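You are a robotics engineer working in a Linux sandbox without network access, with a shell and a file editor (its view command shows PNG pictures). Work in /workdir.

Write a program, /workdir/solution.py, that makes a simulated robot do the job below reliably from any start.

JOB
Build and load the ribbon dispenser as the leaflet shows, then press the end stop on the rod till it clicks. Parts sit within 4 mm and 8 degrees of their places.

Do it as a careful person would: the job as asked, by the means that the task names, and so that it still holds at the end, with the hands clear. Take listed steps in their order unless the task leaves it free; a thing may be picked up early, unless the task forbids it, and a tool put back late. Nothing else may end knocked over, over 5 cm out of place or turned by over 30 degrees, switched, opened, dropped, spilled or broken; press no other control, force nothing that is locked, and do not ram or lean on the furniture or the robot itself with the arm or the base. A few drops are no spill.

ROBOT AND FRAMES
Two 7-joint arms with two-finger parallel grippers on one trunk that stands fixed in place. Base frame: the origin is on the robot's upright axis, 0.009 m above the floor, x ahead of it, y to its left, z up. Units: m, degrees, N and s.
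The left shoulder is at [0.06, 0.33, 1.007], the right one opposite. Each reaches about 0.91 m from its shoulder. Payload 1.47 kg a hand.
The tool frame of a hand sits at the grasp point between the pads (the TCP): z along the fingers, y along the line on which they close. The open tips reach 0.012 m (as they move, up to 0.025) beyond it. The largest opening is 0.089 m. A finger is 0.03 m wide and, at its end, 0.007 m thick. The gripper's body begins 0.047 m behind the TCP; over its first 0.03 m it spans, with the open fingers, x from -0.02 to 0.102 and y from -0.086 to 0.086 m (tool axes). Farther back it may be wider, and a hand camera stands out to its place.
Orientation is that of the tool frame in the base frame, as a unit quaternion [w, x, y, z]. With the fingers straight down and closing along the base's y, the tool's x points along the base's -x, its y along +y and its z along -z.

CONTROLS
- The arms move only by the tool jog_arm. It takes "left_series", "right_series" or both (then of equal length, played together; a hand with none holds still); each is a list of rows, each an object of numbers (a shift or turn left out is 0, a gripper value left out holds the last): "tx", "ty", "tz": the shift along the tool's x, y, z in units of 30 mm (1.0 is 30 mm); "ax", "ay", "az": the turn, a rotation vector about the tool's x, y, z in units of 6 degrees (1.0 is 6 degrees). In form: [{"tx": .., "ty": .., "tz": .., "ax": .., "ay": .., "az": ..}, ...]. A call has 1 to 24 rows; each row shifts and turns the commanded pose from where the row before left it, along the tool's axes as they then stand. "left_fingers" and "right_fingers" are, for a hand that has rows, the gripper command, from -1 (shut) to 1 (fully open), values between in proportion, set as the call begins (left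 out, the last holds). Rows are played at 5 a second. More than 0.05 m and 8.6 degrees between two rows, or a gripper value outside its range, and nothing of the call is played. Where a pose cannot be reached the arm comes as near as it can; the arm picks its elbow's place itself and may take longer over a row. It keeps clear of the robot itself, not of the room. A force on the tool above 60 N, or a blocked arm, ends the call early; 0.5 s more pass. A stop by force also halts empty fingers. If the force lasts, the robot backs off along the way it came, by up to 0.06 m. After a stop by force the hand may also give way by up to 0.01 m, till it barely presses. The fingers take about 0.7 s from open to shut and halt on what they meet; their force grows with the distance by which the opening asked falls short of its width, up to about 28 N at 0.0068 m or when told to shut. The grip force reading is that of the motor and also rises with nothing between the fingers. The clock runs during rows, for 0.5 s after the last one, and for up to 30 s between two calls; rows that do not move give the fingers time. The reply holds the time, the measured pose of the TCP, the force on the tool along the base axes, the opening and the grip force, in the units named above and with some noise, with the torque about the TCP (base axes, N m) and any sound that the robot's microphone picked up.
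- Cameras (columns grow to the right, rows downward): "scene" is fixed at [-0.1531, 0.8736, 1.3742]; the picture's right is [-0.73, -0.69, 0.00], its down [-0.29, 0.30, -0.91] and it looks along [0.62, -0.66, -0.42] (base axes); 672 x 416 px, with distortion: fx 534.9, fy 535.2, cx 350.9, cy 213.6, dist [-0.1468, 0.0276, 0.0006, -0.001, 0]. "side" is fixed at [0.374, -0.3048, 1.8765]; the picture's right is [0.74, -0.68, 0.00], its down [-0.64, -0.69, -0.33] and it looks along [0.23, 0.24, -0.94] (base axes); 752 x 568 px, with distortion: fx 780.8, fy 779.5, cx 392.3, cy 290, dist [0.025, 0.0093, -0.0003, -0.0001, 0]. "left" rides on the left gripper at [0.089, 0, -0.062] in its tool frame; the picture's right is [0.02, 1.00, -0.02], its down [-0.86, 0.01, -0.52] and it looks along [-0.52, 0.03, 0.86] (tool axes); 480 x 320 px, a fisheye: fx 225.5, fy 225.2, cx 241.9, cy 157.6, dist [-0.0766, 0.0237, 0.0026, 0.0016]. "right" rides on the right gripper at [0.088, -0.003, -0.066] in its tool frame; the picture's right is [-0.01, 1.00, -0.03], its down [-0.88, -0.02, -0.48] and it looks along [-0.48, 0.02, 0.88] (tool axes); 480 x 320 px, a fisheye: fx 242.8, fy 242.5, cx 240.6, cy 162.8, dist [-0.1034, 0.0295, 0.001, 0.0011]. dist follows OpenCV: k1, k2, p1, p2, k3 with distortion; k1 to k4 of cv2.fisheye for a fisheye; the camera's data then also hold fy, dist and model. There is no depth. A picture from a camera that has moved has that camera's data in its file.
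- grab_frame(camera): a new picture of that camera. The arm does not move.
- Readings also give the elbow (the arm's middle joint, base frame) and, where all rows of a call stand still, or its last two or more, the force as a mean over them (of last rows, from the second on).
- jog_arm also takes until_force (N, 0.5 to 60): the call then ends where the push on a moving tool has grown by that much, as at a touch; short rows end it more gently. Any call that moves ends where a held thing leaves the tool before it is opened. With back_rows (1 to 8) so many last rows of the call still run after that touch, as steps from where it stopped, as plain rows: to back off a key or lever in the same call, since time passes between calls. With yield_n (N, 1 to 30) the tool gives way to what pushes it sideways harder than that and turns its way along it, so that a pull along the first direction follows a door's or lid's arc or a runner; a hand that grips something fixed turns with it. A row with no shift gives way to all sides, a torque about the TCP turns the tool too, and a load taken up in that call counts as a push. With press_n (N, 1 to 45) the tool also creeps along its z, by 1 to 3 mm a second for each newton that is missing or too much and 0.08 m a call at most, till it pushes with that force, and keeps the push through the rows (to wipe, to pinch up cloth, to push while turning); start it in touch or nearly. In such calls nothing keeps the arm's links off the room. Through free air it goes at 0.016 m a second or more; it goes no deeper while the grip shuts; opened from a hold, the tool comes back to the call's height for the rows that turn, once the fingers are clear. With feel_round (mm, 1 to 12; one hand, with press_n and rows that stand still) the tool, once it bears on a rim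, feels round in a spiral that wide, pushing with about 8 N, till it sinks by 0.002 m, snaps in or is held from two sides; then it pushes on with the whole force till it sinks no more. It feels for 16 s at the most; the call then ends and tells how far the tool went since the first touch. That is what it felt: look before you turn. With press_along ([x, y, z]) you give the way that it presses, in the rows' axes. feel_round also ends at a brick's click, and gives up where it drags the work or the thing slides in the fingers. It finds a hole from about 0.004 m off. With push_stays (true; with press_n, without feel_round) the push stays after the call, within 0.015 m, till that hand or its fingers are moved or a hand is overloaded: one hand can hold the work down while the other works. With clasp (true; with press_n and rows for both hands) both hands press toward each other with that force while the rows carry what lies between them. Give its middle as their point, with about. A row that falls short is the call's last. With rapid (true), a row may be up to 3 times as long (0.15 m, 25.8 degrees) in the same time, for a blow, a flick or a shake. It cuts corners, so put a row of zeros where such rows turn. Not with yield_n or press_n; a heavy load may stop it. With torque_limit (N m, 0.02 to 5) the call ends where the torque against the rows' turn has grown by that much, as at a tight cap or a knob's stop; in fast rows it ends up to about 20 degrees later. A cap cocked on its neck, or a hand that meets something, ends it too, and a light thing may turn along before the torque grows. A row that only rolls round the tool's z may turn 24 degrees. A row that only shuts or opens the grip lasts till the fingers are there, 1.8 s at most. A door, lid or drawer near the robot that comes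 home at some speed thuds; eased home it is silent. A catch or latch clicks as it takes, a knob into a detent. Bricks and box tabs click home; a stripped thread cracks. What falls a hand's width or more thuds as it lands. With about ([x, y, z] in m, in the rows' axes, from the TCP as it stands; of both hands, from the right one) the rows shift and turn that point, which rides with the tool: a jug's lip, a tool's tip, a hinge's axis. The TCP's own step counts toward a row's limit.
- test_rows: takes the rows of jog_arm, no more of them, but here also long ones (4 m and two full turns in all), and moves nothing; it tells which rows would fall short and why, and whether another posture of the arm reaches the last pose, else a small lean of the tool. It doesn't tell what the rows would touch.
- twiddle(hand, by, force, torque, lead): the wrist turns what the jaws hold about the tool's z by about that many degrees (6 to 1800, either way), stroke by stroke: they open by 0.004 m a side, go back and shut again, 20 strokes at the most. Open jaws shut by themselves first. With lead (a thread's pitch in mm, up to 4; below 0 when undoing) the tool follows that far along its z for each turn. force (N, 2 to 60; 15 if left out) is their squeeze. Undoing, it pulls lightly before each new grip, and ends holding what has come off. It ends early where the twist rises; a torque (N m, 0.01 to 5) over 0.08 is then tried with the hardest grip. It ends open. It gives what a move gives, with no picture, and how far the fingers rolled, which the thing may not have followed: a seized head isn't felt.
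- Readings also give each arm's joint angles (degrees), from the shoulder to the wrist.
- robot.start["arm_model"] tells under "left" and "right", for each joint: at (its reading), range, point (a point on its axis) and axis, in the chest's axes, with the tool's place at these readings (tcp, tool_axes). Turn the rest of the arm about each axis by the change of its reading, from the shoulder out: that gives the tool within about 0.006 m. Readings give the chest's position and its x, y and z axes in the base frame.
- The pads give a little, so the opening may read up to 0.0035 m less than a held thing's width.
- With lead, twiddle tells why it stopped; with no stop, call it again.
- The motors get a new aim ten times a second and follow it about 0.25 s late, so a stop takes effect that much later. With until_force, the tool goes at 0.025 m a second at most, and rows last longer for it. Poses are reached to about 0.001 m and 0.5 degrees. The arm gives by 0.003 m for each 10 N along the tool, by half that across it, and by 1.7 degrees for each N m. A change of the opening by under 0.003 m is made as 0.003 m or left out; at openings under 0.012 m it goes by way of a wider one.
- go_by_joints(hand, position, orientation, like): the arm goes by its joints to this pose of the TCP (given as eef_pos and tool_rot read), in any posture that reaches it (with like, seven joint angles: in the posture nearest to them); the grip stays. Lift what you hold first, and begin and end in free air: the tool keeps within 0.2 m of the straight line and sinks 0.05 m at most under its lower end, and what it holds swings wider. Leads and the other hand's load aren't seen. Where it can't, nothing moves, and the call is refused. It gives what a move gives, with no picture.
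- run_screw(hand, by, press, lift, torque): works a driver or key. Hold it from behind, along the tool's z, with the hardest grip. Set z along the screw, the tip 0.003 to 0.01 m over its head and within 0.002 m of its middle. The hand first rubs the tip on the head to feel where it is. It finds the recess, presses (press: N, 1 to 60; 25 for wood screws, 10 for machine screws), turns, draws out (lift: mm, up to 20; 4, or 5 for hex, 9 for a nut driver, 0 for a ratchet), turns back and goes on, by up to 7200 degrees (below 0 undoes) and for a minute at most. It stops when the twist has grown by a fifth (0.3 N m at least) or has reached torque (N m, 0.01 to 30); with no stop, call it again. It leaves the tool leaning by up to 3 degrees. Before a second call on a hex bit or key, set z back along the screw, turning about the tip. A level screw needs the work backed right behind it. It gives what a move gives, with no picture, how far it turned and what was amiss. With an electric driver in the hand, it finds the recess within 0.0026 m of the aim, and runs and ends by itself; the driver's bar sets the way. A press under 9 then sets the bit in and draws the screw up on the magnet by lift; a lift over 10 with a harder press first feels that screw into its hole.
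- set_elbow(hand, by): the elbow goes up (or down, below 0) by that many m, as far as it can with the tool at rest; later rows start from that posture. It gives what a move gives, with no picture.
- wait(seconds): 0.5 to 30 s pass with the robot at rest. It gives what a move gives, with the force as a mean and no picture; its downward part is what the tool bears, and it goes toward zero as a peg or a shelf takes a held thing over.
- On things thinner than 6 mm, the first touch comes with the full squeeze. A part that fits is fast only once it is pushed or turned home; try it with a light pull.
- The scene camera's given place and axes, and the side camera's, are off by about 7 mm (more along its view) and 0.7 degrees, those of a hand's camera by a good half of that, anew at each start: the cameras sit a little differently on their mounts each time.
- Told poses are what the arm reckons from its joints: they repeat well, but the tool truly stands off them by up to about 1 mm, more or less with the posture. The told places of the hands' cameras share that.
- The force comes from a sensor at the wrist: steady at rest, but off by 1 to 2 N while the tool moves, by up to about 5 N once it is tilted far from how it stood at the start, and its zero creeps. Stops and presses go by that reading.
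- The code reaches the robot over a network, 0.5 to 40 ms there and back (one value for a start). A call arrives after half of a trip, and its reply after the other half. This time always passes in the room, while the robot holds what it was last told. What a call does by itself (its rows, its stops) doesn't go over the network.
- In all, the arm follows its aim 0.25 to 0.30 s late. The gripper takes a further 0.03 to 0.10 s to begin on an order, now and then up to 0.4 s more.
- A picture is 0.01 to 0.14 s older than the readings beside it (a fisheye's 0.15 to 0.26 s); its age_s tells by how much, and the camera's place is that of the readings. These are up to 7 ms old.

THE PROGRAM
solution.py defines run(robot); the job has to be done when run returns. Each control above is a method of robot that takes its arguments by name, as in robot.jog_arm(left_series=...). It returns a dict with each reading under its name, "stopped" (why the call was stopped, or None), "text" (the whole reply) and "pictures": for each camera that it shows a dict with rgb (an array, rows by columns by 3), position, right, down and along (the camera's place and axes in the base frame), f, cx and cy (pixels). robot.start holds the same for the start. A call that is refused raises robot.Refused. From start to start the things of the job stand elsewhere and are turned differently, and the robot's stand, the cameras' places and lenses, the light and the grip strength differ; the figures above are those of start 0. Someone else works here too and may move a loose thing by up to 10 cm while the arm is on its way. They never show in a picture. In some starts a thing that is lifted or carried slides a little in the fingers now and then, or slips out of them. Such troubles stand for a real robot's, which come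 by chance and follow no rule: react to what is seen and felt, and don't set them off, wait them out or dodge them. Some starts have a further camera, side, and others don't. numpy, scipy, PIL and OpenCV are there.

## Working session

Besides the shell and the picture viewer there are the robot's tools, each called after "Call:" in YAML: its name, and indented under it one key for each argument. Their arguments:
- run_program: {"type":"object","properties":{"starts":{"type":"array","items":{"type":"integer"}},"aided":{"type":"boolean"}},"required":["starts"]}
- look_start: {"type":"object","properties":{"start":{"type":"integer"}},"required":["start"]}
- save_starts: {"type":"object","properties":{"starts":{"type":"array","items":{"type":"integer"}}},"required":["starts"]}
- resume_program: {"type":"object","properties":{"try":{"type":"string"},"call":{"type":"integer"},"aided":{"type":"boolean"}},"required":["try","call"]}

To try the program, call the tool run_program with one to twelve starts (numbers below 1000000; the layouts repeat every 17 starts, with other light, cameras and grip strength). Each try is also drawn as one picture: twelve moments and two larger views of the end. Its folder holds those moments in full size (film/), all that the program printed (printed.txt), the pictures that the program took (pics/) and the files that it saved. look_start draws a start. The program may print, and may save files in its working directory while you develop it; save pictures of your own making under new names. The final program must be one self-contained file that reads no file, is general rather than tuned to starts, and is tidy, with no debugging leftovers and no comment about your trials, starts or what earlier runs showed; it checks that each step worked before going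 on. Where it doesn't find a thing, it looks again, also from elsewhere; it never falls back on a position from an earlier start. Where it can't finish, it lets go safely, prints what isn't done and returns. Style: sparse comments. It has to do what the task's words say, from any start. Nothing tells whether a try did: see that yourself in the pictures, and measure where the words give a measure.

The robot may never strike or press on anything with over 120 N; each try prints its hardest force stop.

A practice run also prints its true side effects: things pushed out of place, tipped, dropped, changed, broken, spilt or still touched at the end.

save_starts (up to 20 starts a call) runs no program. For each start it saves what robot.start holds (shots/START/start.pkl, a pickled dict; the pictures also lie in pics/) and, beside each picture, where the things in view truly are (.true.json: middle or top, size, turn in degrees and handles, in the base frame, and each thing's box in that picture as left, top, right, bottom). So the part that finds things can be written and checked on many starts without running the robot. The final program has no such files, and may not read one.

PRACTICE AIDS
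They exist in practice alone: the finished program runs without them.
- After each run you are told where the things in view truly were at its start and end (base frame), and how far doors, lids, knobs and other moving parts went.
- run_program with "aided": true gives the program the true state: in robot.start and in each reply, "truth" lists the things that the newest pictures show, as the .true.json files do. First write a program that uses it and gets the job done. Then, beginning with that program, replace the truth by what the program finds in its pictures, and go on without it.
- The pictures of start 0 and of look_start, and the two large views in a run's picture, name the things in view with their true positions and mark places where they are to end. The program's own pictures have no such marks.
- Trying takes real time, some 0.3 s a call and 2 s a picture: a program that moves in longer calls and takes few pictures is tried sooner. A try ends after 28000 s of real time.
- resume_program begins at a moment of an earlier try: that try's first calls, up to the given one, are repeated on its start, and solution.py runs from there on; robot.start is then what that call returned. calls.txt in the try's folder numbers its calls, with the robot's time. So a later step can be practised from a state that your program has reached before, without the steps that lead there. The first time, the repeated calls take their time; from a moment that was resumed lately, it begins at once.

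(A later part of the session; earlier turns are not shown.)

View /workdir/v/a.png

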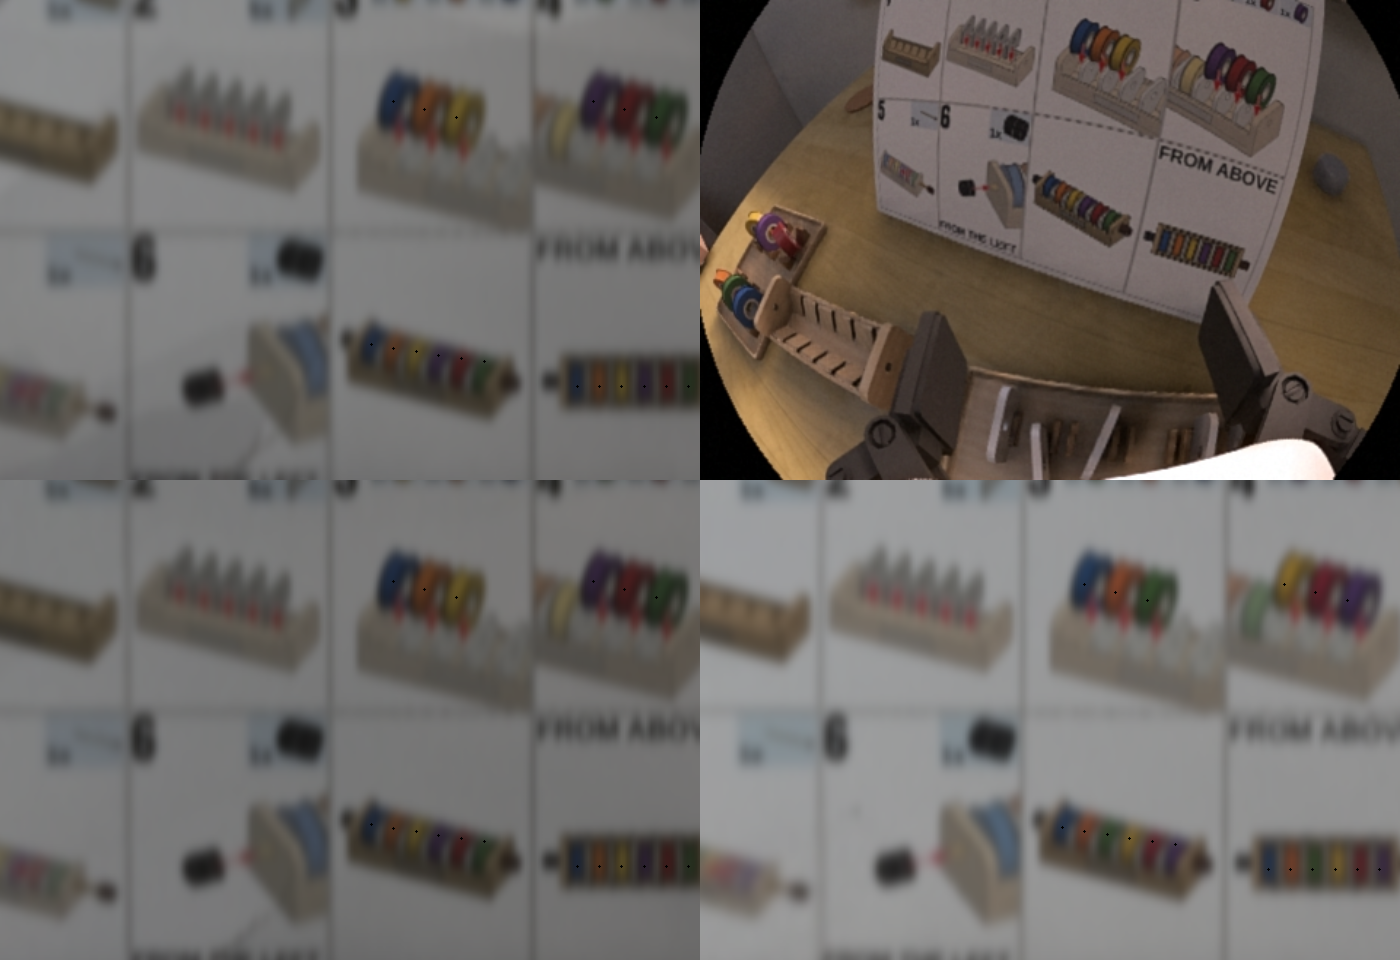

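```bash
cd /workdir && wc -l src/*.py dev/*.py
```

```text
    75 src/10_geom.py
   206 src/20_shapes.py
   110 src/30_camera.py
    50 src/35_calib.py
    57 src/40_fit.py
   163 src/45_find.py
   141 src/50_scene.py
    73 src/55_read.py
   213 src/60_arm.py
   204 src/70_plan.py
   302 src/80_hands.py
   353 src/90_job.py
     9 dev/across.py
  1947 dev/all.py
    28 dev/ba0.py
   100 dev/base0.py
    27 dev/cam0.py
    60 dev/dims.py
     8 dev/ed.py
    15 dev/kin.py
    85 dev/lab.py
    23 dev/meas.py
    12 dev/mont.py
    36 dev/p1.py
    28 dev/p2.py
    27 dev/p3.py
    34 dev/p4.py
    58 dev/rec.py
     6 dev/resume.py
     8 dev/sheet.py
     5 dev/show.py
    14 dev/tab.py
  4477 total
```

```bash
cd /workdir && cat src/10_geom.py src/20_shapes.py
```

```text
"""Build and load the ribbon dispenser that the leaflet shows.

Lengths are in mm, angles in degrees, and poses are 4 x 4 matrices in the base frame.
"""
import collections
import contextlib
import functools
import itertools

import cv2
import numpy as np
from scipy import fft
from scipy.optimize import least_squares, linear_sum_assignment
from scipy.spatial.transform import Rotation

inv, norm = np.linalg.inv, np.linalg.norm
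UP = np.array([0.0, 0.0, 1.0])


class Trouble(Exception):
    """A step did not work."""


# ---------------------------------------------------------------- geometry

def frame(origin=(0, 0, 0), axes=np.eye(3)):
    pose = np.eye(4)
    pose[:3, :3], pose[:3, 3] = axes[:3, :3], origin
    return pose


def shift(x=0.0, y=0.0, z=0.0):
    return frame((x, y, z))


def turn(axis, angle):
    i, j = {'x': (1, 2), 'y': (2, 0), 'z': (0, 1)}[axis]
    c, s = np.cos(np.radians(angle)), np.sin(np.radians(angle))
    pose = np.eye(4)
    pose[i, i], pose[i, j], pose[j, i], pose[j, j] = c, -s, s, c
    return pose


def motion(six):
    return frame(six[:3], cv2.Rodrigues(np.radians(six[3:6]))[0])


def six_of(pose):
    return np.r_[pose[:3, 3], Rotation.from_matrix(pose[:3, :3]).as_rotvec(degrees=True)]


def apply(pose, points):
    return np.asarray(points, float) @ pose[:3, :3].T + pose[:3, 3]


def unit(vectors):
    return vectors / (norm(vectors, axis=-1, keepdims=True) + 1e-12)


def wrap(angle, period=360):
    return (angle + period / 2) % period - period / 2


def heading(vector):
    return np.degrees(np.arctan2(vector[1], vector[0]))


def grid(*ranges):
    return np.stack(np.meshgrid(*ranges, indexing='ij'), -1).reshape(-1, len(ranges)).astype(float)


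def span(reach, step):
    return np.arange(-int(reach / step), int(reach / step) + 1) * step


# ---------------------------------------------------------------- shapes
# Each part's x axis runs along the rod toward the knob. Sizes are nominal and get scaled.

FLOOR = 4.2
AXLE = 39.1
PITCH = 31.0
BASE_END = 99.3
DIVIDER_FOOT, DIVIDER_TOP = -27.2, 14.3
REEL_RADIUS = 25.8
ROD_TIP, KNOB_START, KNOB_END = -114.5, 95.5, 116.0
STOP_END = 10.2
ROD_SEAT, STOP_SEAT = BASE_END - KNOB_START, -BASE_END - STOP_END - 1


def oblong(y0, y1, z0, z1):
    return np.array([(y0, z0), (y1, z0), (y1, z1), (y0, z1)], float)


def arc(radius, y=0.0, z=0.0, start=0, end=345):
    angles = np.radians(np.arange(start, end + 1, 15))
    return np.c_[y + radius * np.cos(angles), z + radius * np.sin(angles)]


def arch(half, foot, top, radius):
    return np.r_[[(-half, foot), (half, foot)], arc(radius, half - radius, top - radius, 0, 90),
                 arc(radius, radius - half, top - radius, 90, 180)]


class Shape:
    """Convex prisms, with samples (point, tangent, two normals, smooth) of their edges."""

    def __init__(self, step, bore=0.0):
        self.step, self.bore, self.firsts = step, bore, []
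        self.edges, self.planes, self.corners = np.zeros((0, 13)), np.zeros((0, 4)), np.zeros((0, 3))

    def line(self, a, b, first, second, smooth=False):
        a, b = np.array(a, float), np.array(b, float)
        count = max(1, round(norm(b - a) / self.step))
        points = a + np.outer((np.arange(count) + 0.5) / count, b - a)
        rest = np.tile(np.r_[unit(b - a), first, second, smooth], (count, 1))
        self.edges = np.r_[self.edges, np.c_[points, rest]]
        return self

    def mark(self, outline, x, facing):
        for a, b in zip(outline, np.roll(outline, -1, 0)):
            self.line((x, *a), (x, *b), (facing, 0, 0), (facing, 0, 0))
        return self

    def prism(self, outline, x0, x1, caps=True, sides=True):
        following = np.roll(outline, -1, 0)
        normals = unit((following - outline)[:, ::-1] * (1, -1))
        normals *= np.sign(normals[0] @ (outline[0] - outline.mean(0)))
        walls = np.c_[np.zeros(len(outline)), normals, (normals * outline).sum(1)]
        self.firsts.append(len(self.planes))
        self.planes = np.r_[self.planes, walls, [(-1, 0, 0, -x0), (1, 0, 0, x1)]]
        self.corners = np.r_[self.corners, [(x, *a) for x in (x0, x1) for a in outline]]
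        for a, b, wall, before in zip(outline, following, walls[:, :3], np.roll(walls[:, :3], 1, 0)):
            if caps:
                self.line((x0, *a), (x0, *b), wall, (-1, 0, 0))
                self.line((x1, *a), (x1, *b), wall, (1, 0, 0))
            if sides:
                self.line((x0, *a), (x1, *a), wall, before, wall @ before > 0.9)
        return self

    def reach(self):
        return norm(self.corners, axis=1).max()

    def skin(self):
        return self.edges[::1 + len(self.edges) // 150, :3]

    def flesh(self):
        """Points well inside, where the part shows its colour."""
        low, high = self.corners.min(0), self.corners.max(0)
        points = grid(*(span(reach, 5) for reach in np.maximum(-low, high)))
        return points[(self.distance(points) < -2.5) & (norm(points[:, 1:], axis=1) >= self.bore)]

    def blocks(self, points, eye):
        room = self.planes[:, 3] - 0.3 - points @ self.planes[:, :3].T
        rate = (eye - points) @ self.planes[:, :3].T + 1e-9
        enter = np.maximum.reduceat(np.where(rate < 0, room / rate, 0), self.firsts, 1)
        leave = np.minimum.reduceat(np.where(rate > 0, room / rate, 1), self.firsts, 1)
        return (enter < leave).any(1)

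    def distance(self, points):
        beyond = points @ self.planes[:, :3].T - self.planes[:, 3]
        return np.maximum.reduceat(beyond, self.firsts, 1).min(1)


def base_shape():
    shape, inner = Shape(4), 89.8
    for side in (-1, 1):
        shape.prism(arch(35.5, 1.5, 55.5, 12), *sorted((side * inner, side * BASE_END)))
        shape.mark(arc(4.4, 0, AXLE)[::2], side * BASE_END, side)
        shape.mark(arc(4.4, 0, AXLE)[::2], side * inner, -side)
        shape.prism(oblong(side * 31, side * 35.3, 1.5, 30.3), -inner, inner, caps=False)
        wedge = np.array([(11, 13), (27, 28.1), (31, 28.1), (31, 13)]) * (side, 1)
        for bay in range(-3, 3):
            ends = bay * PITCH + 3, (bay + 1) * PITCH - 3
            shape.prism(wedge, *ends, caps=False, sides=False)
            for x in ends:
                if abs(x) < 2.5 * PITCH:
                    shape.line((x, *wedge[0]), (x, *wedge[1]), UP, UP)
    return shape.prism(oblong(-31, 31, 1.5, 12), -inner, inner, caps=False, sides=False)


def reel_shape():
    shape, rim = Shape(1.5, bore=17).prism(arc(23.9), -7.7, 7.7, caps=False), arc(REEL_RADIUS)
    shape.step = 4
    for side in (-1, 1):
        shape.prism(rim, *sorted((side * 7.7, side * 8.7)), caps=False, sides=False).mark(arc(14), side * 8.7, side)
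        for a, b in zip(rim, np.roll(rim, -1, 0)):
            shape.line((side * 8.7, *a), (side * 8.7, *b), (1, 0, 0), (-1, 0, 0))
    return shape


def tray_shape(x, y):
    shape = Shape(8)
    for side in (-1, 1):
        shape.prism(oblong(side * y, side * (y - 3.8), 1, 12), -x, x, caps=False)
        shape.prism(oblong(-y, y, 1, 12), *sorted((side * x, side * (x - 3.8))), sides=False)
    return shape.prism(oblong(-y, y, 0, FLOOR), 1 - x, x - 1, caps=False, sides=False)


def reel_tray_shape():
    shape, chock = tray_shape(91.2, 105.7), np.array([(9.5, FLOOR), (25.5, 20), (29, 20), (29, FLOOR)])
    for x, y, side in grid((-52.5, 0, 52.5), (-53, 53), (-1, 1)):
        shape.prism(chock * (side, 1) + (y, 0), x - 11.5, x + 11.5)
    return shape


def parts_tray_shape():
    shape = tray_shape(134.3, 105.7)
    for x, side in grid(span(86, 43), (-1, 1)):
        shape.prism(oblong(-76, -48, FLOOR, 18), *sorted((x + side * 3.5, x + side * 8.5)))
    for x, y, half, inner, outer, top in ((-83, 15, 4, 4, 11, 20), (65, 15, 4, 4, 11, 20), (65, 67, 9.5, 10, 14.5, 10)):
        for side in (-1, 1):
            shape.prism(oblong(y + side * inner, y + side * outer, FLOOR, top), x - half, x + half)
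    return shape


@functools.cache
def gripper_shape(opening):
    shape, tip = Shape(5), tip_reach(opening)
    for side in (-1, 1):
        finger = np.array([(0, tip), (7, tip), (13, tip - 16), (13, tip - 50), (0, tip - 50)])
        shape.prism((finger + (opening / 2, 0)) * (side, 1), -15, 15)
        links = [(opening / 2, tip - 45), (opening / 2 + 22, tip - 45), (opening / 2 + 42, -70), (10, -70)]
        shape.prism(np.array(links) * (side, 1), -18, 18)
    return shape.prism(oblong(-60, 60, -200, -66), -35, 38)


def tip_reach(opening):
    return np.interp(opening, (0, 15, 30, 50, 70, 89), (24.4, 25.4, 25, 23, 19, 12.5))


BASE = base_shape()
DIVIDER = Shape(3, bore=8).prism(arch(29.3, DIVIDER_FOOT, DIVIDER_TOP, 11.6), -3, 3)
DIVIDER.mark(arc(5.2)[::2], -3, -1).mark(arc(5.2)[::2], 3, 1)
REEL = reel_shape()
ROD = Shape(4).prism(arc(3.6), ROD_TIP + 3, KNOB_START, caps=False).prism(arc(10.3), KNOB_START, KNOB_END)
ROD.prism(arc(1.5)[::2], ROD_TIP, ROD_TIP + 0.5, sides=False)
STOP = Shape(2.5).prism(arc(10.6), -STOP_END, STOP_END)
TRAYS = reel_tray_shape(), parts_tray_shape()
LOAD = Shape(50).prism(oblong(-28, 28, 12, 52), -89, 89)


class Body:
    def __init__(self, shape=None, pose=np.eye(4), scale=1.0, name=''):
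        self.shape, self.pose, self.scale, self.name = shape, pose, scale, name
        self.rating, self.way_known = 0.0, False

    @property
    def centre(self):
        return self.pose[:3, 3]

    @property
    def axis(self):
        return self.pose[:3, 0]

    @property
    def has_fallen(self):
        return abs(self.axis[2]) > 0.4

    def at(self, pose):
        return Body(self.shape, pose, self.scale, self.name)

    def outer(self, points):
        return apply(self.pose, np.multiply(points, self.scale))

    def inner(self, points):
        return (points - self.centre) @ self.pose[:3, :3] / self.scale

    def blocks(self, points, eye):
        points, eye = self.inner(points), self.inner(eye)
        near = eye @ eye - (unit(points - eye) @ eye) ** 2 < self.shape.reach ** 2
        if near.any():
            near[near] = self.shape.blocks(points[near], eye)
        return near

    def distance(self, points):
        return self.shape.distance(self.inner(points)) * self.scale
```

```bash
cd /workdir && cat src/30_camera.py src/35_calib.py src/40_fit.py src/45_find.py
```

```text
# ---------------------------------------------------------------- cameras

HUES = {'red': 357, 'orange': 25, 'yellow': 48, 'green': 115, 'blue': 215, 'purple': 285}


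def sample(image, pixels, mode=cv2.INTER_LINEAR):
    return cv2.remap(image, np.asarray(pixels, np.float32), None, mode)


def blur(image, sigma):
    return cv2.GaussianBlur(image, (0, 0), sigma)


def step_up(value, width):
    return 0.5 + 0.5 * np.tanh(value / width)


def edge_field(image, faint):
    """Thin edges as doubled-angle vectors whose length levels off above the slope `faint`."""
    gx, gy = (cv2.Sobel(image, cv2.CV_32F, *order, scale=0.125) for order in ((1, 0), (0, 1)))
    field = np.dstack([(gx * gx - gy * gy).mean(2), (2 * gx * gy).mean(2)])
    power = norm(field, axis=2)
    angle = np.arctan2(field[..., 1], field[..., 0]) / 2
    across = np.dstack([np.cos(angle), np.sin(angle)])
    pixels = np.dstack(np.indices(power.shape)[::-1])
    crest = (power >= sample(power, pixels + across)) & (power >= sample(power, pixels - across))
    return field * (crest / (power + faint ** 2))[..., None].astype(np.float32)


class Camera(Body):
    """The pose is the camera's offset from where it is told to sit."""
    white, wood = np.ones(3, np.float32), 0.3


class Shot:
    def __init__(self, picture, camera, grippers):
        self.camera, self.grippers, self.play = camera, grippers, Body()
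        u, _, vt = np.linalg.svd(np.c_[picture['right'], picture['down'], picture['along']])
        self.told = frame(np.multiply(picture['position'], 1000), u @ vt)
        self.focal = np.array([picture['f'], picture['fy']])
        self.middle = np.array([picture['cx'], picture['cy']])
        self.lens = np.r_[np.asarray(picture['dist'])[::-1], 1]
        self.rgb = np.ascontiguousarray(picture['rgb'], np.uint8)
        self.image = blur(self.rgb.astype(np.float32), 0.6)
        radius = norm(np.dstack(np.indices(self.rgb.shape[:2])[::-1]) - self.middle, axis=2)
        lit = np.percentile(radius[self.image.max(2) > 25], 99.8) - 4
        self.valid = np.pad((radius < lit)[3:-3, 3:-3], 3).astype(np.float32)
        self.level = float(np.median(self.image[radius < 150])) + 1
        self.faint = 0.025 * self.level
        self.edges = edge_field(self.image, self.faint) * self.valid[..., None]
        self.soft_edges = blur(self.edges, 1.5) * 3.5

    @property
    def pose(self):
        return self.told @ self.camera.pose @ self.play.pose

    def project(self, points):
        local = apply(inv(self.pose), points)
        radius = np.hypot(local[..., 0], local[..., 1]) + 1e-9
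        angle = np.arctan2(radius, local[..., 2])
        bent = angle * np.polyval(self.lens, np.minimum(angle, 1.4) ** 2)
        return local[..., :2] * (bent / radius)[..., None] * self.focal + self.middle

    def linearise(self, points):
        pixels = self.project(points[:, None] + np.eye(4, 3) * 0.1)
        return pixels[:, 3], (pixels[:, :3] - pixels[:, 3:]) * 10

    def rays(self, pixels):
        """Directions in the camera's own axes."""
        plane = (pixels - self.middle) / self.focal
        angles = np.linspace(0, 1.4, 500)
        angle = np.interp(norm(plane, axis=-1), angles * np.polyval(self.lens, angles ** 2), angles)[..., None]
        return np.concatenate([unit(plane) * np.sin(angle), np.cos(angle)], -1)

    def sees(self, points, bodies=()):
        column, row = np.clip(self.project(points), 0, np.array(self.valid.shape[::-1]) - 1).astype(int).T
        seen, eye = self.valid[row, column] > 0, self.pose[:3, 3]
        for body in (*self.grippers, *bodies):
            seen[seen] = ~body.blocks(points[seen], eye)
        return seen

    def tones(self, pixels):
        """Hue, saturation and brightness against the picture's median, with the cast taken out."""
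        hsv = cv2.cvtColor(sample(self.image, pixels) / self.camera.white / self.level, cv2.COLOR_RGB2HSV)
        return np.moveaxis(hsv, 2, 0)

    def tint(self, name, pixels):
        """How much the pixels look like the named part, from 0 to 1."""
        (hue, saturation, value), wood = self.tones(pixels), self.camera.wood
        if name == 'divider':
            return step_up(0.65 * wood - saturation, 0.25 * wood) * step_up(value - 0.55, 0.15)
        if name == 'stop':
            return step_up(0.1 + 0.6 * wood - saturation, 0.12) * step_up(0.65 - value, 0.15)
        if name == 'knob':
            return step_up(saturation - 0.15, 0.1) * step_up(0.8 - value, 0.15) * np.exp(-(wrap(hue - 8) / 22) ** 4)
        wanted = HUES.get(name, 40)
        width, least = (16, wood + 0.13) if 10 < wanted < 60 else (20, 0.35) if name == 'red' else (45, 0.15)
        return np.exp(-(wrap(hue - wanted) / width) ** 4) * step_up(saturation - least, 0.1)

    def outline(self, body, others):
        """Points and tangents of the body's edges that are in view."""
        edges = body.shape.edges
        toward = body.inner(self.pose[:3, 3]) - edges[:, :3]
        first, second = ((toward * edges[:, k:k + 3]).sum(1) > 0 for k in (6, 9))
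        edges = edges[np.where(edges[:, 12] > 0, first ^ second, first | second)]
        points = body.outer(edges[:, :3])
        seen = self.sees(points, [body, *others])
        return points[seen], edges[seen, 3:6] @ body.pose[:3, :3].T


def tie_points(shots):
    """Features that two pictures share: the pairs of shots and the pairs of rays."""
    sift = cv2.SIFT_create(contrastThreshold=0.012, enable_precise_upscale=True)
    features = []
    for shot in shots:
        keys, codes = sift.detectAndCompute(cv2.cvtColor(shot.rgb, cv2.COLOR_RGB2GRAY), None)
        rays = shot.rays(np.array([key.pt for key in keys]))
        keep = shot.sees(apply(shot.pose, rays * 250)) & np.array([key.size < 12 for key in keys])
        features.append((rays[keep], np.sqrt(codes / codes.sum(1, keepdims=True))[keep]))
    pairs, rays = [], []
    for i, j in itertools.combinations(range(len(shots)), 2):
        if min(len(features[i][0]), len(features[j][0])) < 2:
            continue
        for best, second in cv2.BFMatcher().knnMatch(features[i][1], features[j][1], k=2):
            if best.distance < 0.75 * second.distance:
                pairs.append((i, j))
                rays.append((features[i][0][best.queryIdx], features[j][0][best.trainIdx]))
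    return np.array(pairs), np.array(rays)


def intersect(shots, pairs, rays):
    """Where each pair of rays meets, by how many pixels it misses, and whether that tells much."""
    poses = np.array([shot.pose for shot in shots])[pairs]
    a, b = np.einsum('nkij,nkj->kni', poses[..., :3, :3], rays)
    baseline, normal = poses[:, 1, :3, 3] - poses[:, 0, :3, 3], np.cross(a, b)
    levers = np.cross(baseline, [b, a])
    depths = (levers * normal).sum(2) / ((normal ** 2).sum(1) + 1e-12)
    miss = (normal * baseline).sum(1) / np.sqrt((levers ** 2).sum((0, 2)) + 1e-9) * shots[0].focal[0]
    return poses[:, 0, :3, 3] + a * depths[0, :, None], miss, (depths.min(0) > 130) & (depths.max(0) < 4000)


def calibrate(shots, cameras):
    """Find how the cameras sit on their mounts; returns the points that were seen twice."""
    pairs, rays = tie_points(shots)
    spread = np.array([3, 3, 6, 0.35, 0.35, 0.35])

    def misses(offsets, keep):
        for camera, six in zip(cameras, offsets.reshape(-1, 6)):
            camera.pose = motion(six * spread)
        miss = intersect(shots, pairs[keep], rays[keep])[1]
        return np.r_[np.sign(miss) * np.sqrt(np.log1p((miss / limit * 6) ** 2)), offsets]

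    offsets = np.zeros(6 * len(cameras))
    for limit in (9, 2.5):
        _, miss, sound = intersect(shots, pairs, rays)
        offsets = least_squares(misses, offsets, args=(sound & (abs(miss) < limit),), max_nfev=25).x
    points, miss, sound = intersect(shots, pairs, rays)
    return points[sound & (abs(miss) < 0.8)]


# ---------------------------------------------------------------- fitting shapes to pictures

def image_normals(tangents, slopes):
    return unit(np.einsum('ni,nij->nj', tangents, slopes))[:, ::-1] * (1, -1)


def nearest_edges(shot, pixels, normals, reach):
    """Distance along each normal to the likeliest edge, and how clear that edge is."""
    steps = span(2 * reach + 2, 0.5)
    across = pixels[:, None] + steps[:, None] * normals[:, None]
    along = (normals[:, ::-1] * (1, -1))[:, None]
    strip = sum(sample(shot.image, across + k * along, cv2.INTER_CUBIC) for k in (-1, 0, 1)) / 3
    slope = np.sqrt(((strip[:, 2:] - strip[:, :-2]) ** 2).mean(2))
    before, here, after, steps = slope[:, :-2], slope[:, 1:-1], slope[:, 2:], steps[2:-2]
    clear = (here >= before) * (here > after) * here ** 2 / (here ** 2 + shot.faint ** 2)
    best = np.arange(len(pixels)), np.argmax(clear * here ** 0.25 * np.exp(-0.5 * (steps / reach) ** 2), 1)
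    between = 0.25 * (after - before)[best] / np.maximum((2 * here - before - after)[best], 1e-6)
    return steps[best[1]] + np.clip(between, -0.25, 0.25), clear[best]


def adjust(freedom, shots, others=(), reaches=(2, 2, 1.5, 1, 1, 1)):
    """Move bodies onto the edges in the pictures; returns each one's share of edges found.

    `freedom` gives each body's, camera's or shot's expected error: shifts, turns, percent of size.
    """
    slots = {body: slice(7 * k, 7 * k + 7) for k, body in enumerate(freedom)}
    spread = np.concatenate([np.r_[errors, 0][:7] for errors in freedom.values()]).astype(float)
    parts = [body for body in freedom if body.shape]
    total = np.zeros(len(spread))
    for reach in reaches:
        matrix, vector = np.eye(len(spread)), -total
        tally = {part: np.array([0.0, 10.0]) for part in parts}
        for shot, part in itertools.product(shots, parts):
            points, tangents = shot.outline(part, {*parts, *others} - {part})
            if len(points) < 3:
                continue
            pixels, slopes = shot.linearise(points)
            normals = image_normals(tangents, slopes)
            miss, clear = nearest_edges(shot, pixels, normals, reach)
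            gain = np.einsum('nij,nj->ni', slopes, normals)
            rows = np.zeros((len(points), len(spread)))
            for body, pose, sign in ((part, part.pose, 1), (shot.camera, shot.pose, -1), (shot.play, shot.pose, -1)):
                if body in slots:
                    lever, push = (points - pose[:3, 3]) @ pose[:3, :3], sign * gain @ pose[:3, :3]
                    rows[:, slots[body]] = np.c_[push, np.radians(np.cross(lever, push)), (lever * push).sum(1) / 100]
            rows *= spread
            weighted = rows.T * clear / (1 + (miss / reach) ** 2) ** 2
            matrix, vector = matrix + weighted @ rows, vector + weighted @ miss
            tally[part] += clear @ np.exp(-miss ** 2), len(miss)
        step = np.linalg.solve(matrix, vector)
        total += step
        for body, slot in slots.items():
            change = (step * spread)[slot]
            body.pose, body.scale = body.pose @ motion(change), body.scale * (1 + change[6] / 100)
    return [found / count for found, count in tally.values()]


def patches(body):
    """The body's coloured portions: the name of each one's look, and points within it."""
    if body.shape is ROD:
        knob = ROD.flesh[:, 0] > KNOB_START
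        return [('rod', body.outer(ROD.flesh[~knob])), ('knob', body.outer(ROD.flesh[knob]))]
    return [(body.name, body.outer(body.shape.flesh))] if body.shape in (DIVIDER, REEL, STOP) else []


def patches_in_view(body, shot, others):
    for name, points in patches(body):
        points = points[::1 + len(points) // 50]
        points = points[shot.sees(points, others)]
        if len(points):
            yield name, points


def tint_of(body, shots, others):
    tints = [shot.tint(name, shot.project(points[None]))[0]
             for shot in shots for name, points in patches_in_view(body, shot, others)]
    return np.concatenate([[0], *tints]).mean()


def scatter(body, spread, shots, others, count=500):
    """Try many small moves of the body and keep the one that suits the pictures best."""
    moves = np.random.default_rng(0).uniform(-1, 1, (count, 6)) * spread[:6]
    moves[0] = 0
    poses = np.c_[Rotation.from_rotvec(moves[:, 3:], degrees=True).as_matrix() - np.eye(3), moves[:, :3, None]]
    changes = (body.pose[:3, :3] @ poses).reshape(count, 12)

    def moved(shot, points):
        pixels, slopes = shot.linearise(points)
        levers = np.c_[body.inner(points) * body.scale, np.ones(len(points))]
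        flows = np.einsum('nij,nk->iknj', slopes, levers).reshape(12, -1)
        return pixels + (changes @ flows).reshape(count, -1, 2), slopes

    edges, tints = [np.zeros((count, 1))], [np.zeros((count, 1))]
    for shot in shots:
        points, tangents = shot.outline(body, others)
        if len(points):
            stride = 1 + len(points) // 150
            pixels, slopes = moved(shot, points[::stride])
            x, y = image_normals(tangents[::stride], slopes).T
            field = sample(shot.soft_edges, pixels)
            edges.append(field[..., 0] * (x * x - y * y) + field[..., 1] * 2 * x * y)
        tints += [shot.tint(name, moved(shot, points)[0]) for name, points in patches_in_view(body, shot, others)]
    scores = np.hstack(edges).mean(1) + np.hstack(tints).mean(1)
    body.pose, body.rating = body.pose @ motion(moves[np.argmax(scores)]), scores.max()
    return body


def best_views(point, shots, count=6):
    seeing = [shot for shot in shots if shot.sees(point[None])[0]]
    return sorted(seeing, key=lambda shot: norm(shot.pose[:3, 3] - point))[:count]


def fit(body, spread, shots, others=()):
    """A copy of the body moved onto the pictures, with a rating of the match from 0 to 1."""
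    others = [other for other in others if other is not body and norm(other.centre - body.centre) < 200]
    body, spread = body.at(body.pose), np.array(spread, float)
    for share in (1, 0.4):
        scatter(body, spread * share, shots, others)
    body.rating = adjust({body: spread}, shots, others)[0]
    if patches(body):
        body.rating *= min(1.0, 0.4 + tint_of(body, shots, others))
    return body


def best_of(bodies):
    return max(bodies, key=lambda body: body.rating)


def tumble(body, shots, others):
    """The best match near the body's place, in any attitude."""
    others = [other for other in others if other.distance(body.centre[None])[0] < 50]
    spins = range(0, 360, 30) if body.shape is DIVIDER else [0]
    tries = [body.at(frame(body.centre) @ turn('z', yaw) @ turn('y', lean) @ turn('x', spin) @ frame(-body.shape.flesh.mean(0)))
             for lean, last, step in ((0, 180, 30), (25, 360, 30), (50, 360, 45), (75, 360, 120))
             for yaw in range(0, last, step) for spin in spins]
    for reach, keep in ((12, 24), (8, 6)):
        tries = [scatter(guess, np.repeat((reach, 15), 3), shots, others) for guess in tries]
        tries = sorted(tries, key=lambda guess: -guess.rating)[:keep]
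    loose = 5, 5, 5, 10, 10, 10
    return best_of([fit(fit(guess, loose, shots, others), loose, shots, others) for guess in tries])


class Layers:
    """What several pictures agree on in level planes above the table."""
    CELL = 2.0

    def __init__(self, shots, around=None, least=0.3):
        middle, self.size = ((640, 0), (288, 768)) if around is None else (around[:2], (192, 192))
        self.corner = middle - np.multiply(self.size, self.CELL / 2)
        self.shots, self.cache, self.strokes = shots, {}, {}
        for shot in shots:
            rows, columns = np.nonzero(norm(shot.edges, axis=2) > least)
            pixels, doubled = np.c_[columns, rows], shot.edges[rows, columns] @ (1, 1j)
            tangent = 0.5j * np.sqrt(doubled / abs(doubled))
            half = np.c_[tangent.real, tangent.imag]
            self.strokes[shot] = shot.rays(np.array([pixels - half, pixels + half])) @ shot.pose[:3, :3].T, abs(doubled)

    def cells(self, points):
        return ((points[..., :2] - self.corner) / self.CELL)[..., ::-1]

    def cover(self, shot, height):
        """Each cell's pixel in the picture, and the picture's weight there."""
        coarse = grid(*(np.arange(1.5, size, 4) for size in self.size)) * self.CELL + self.corner
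        points = np.c_[coarse, np.full(len(coarse), height)]
        weight = shot.sees(points) * (300 / np.maximum(norm(points - shot.pose[:3, 3], axis=1), 280)) ** 3
        planes = np.c_[shot.project(points), weight].reshape(self.size[0] // 4, -1, 3).astype(np.float32)
        planes = cv2.resize(planes, self.size[::-1])
        return planes[..., :2], planes[..., 2]

    def edge_map(self, shot, height):
        (rays, strength), eye = self.strokes[shot], shot.pose[:3, 3]
        a, b = (eye[:2] + rays[..., :2] * (height - eye[2]) / np.minimum(rays[..., 2:], -0.01) - self.corner) / self.CELL
        cells, stroke = np.round((a + b) / 2).astype(int), (b - a) @ (1, 1j)
        inside = ((cells >= 0) & (cells < self.size)).all(1)
        field = np.zeros(self.size, np.complex64)
        np.add.at(field, tuple(cells[inside].T), (strength * stroke ** 2 / (abs(stroke) + 1e-9))[inside])
        return blur(field.view(np.float32).reshape(*self.size, 2), 0.9).view(np.complex64)[..., 0] * 2

    def spectrum(self, name, height):
        if (name, height) not in self.cache:
            total, weights = 0.0, 0.5
            for shot in self.shots:
                pixels, weight = self.cover(shot, height)
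                layer = self.edge_map(shot, height) if name == 'edges' else np.sqrt(shot.tint(name, pixels))
                total, weights = total + layer * weight, weights + weight
            self.cache[name, height] = fft.fft2((total / weights) ** (1 if name == 'edges' else 3))
        return self.cache[name, height]

    def candidates(self, body, yaws, count):
        """The likeliest places for a body that keeps its height and attitude."""
        edges, up = body.shape.edges, body.pose[2, :3]
        first, second = edges[:, 6:9] @ up, edges[:, 9:12] @ up
        edges = edges[(abs(edges[:, 3:6] @ up) < 0.75)
                      & np.where(edges[:, 12] > 0, first * second < 0, (np.maximum(first, second) > 0.6) | (edges[:, 6] * edges[:, 9] < 0))]
        groups = [('edges', body.outer(edges[:, :3]), (edges[:, 3:6] @ body.pose[:2, :3].T @ (1, 1j)) ** 2, 4)]
        groups += [(name, points, np.ones(len(points)), 12) for name, points in patches(body)]
        best, best_yaw = np.full(self.size, -np.inf), np.zeros(self.size)
        for yaw in yaws:
            spin, product = np.exp(1j * np.radians(yaw)), 0.0
            for name, points, weights, thickness in groups:
                cells = np.round((points - body.centre)[:, :2] @ (1, 1j) * spin / self.CELL)
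                levels = np.round((points[:, 2] - body.centre[2]) / thickness) * thickness + round(body.centre[2])
                for height in np.unique(levels):
                    kernel, here = np.zeros(self.size, np.complex64), levels == height
                    np.add.at(kernel, (cells.real[here].astype(int), cells.imag[here].astype(int)),
                              weights[here] * (spin ** 2 if name == 'edges' else 1) / len(points))
                    product = product + self.spectrum(name, height) * fft.fft2(kernel).conj()
            score = fft.ifft2(product).real
            best_yaw[score > best], best = yaw, np.maximum(best, score)
        found = []
        for _ in range(count):
            cell = np.unravel_index(np.argmax(best), self.size)
            place = shift(*(self.corner + np.array(cell) * self.CELL), body.centre[2])
            found.append(body.at(place @ turn('z', best_yaw[cell]) @ frame(axes=body.pose)))
            found[-1].rating = best[cell]
            for point in np.vstack([place[:3, 3], *(points for _, points in patches(found[-1]))]):
                cv2.circle(best, self.cells(point).astype(int).tolist(), 5, -1.0, -1)
        return found
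```

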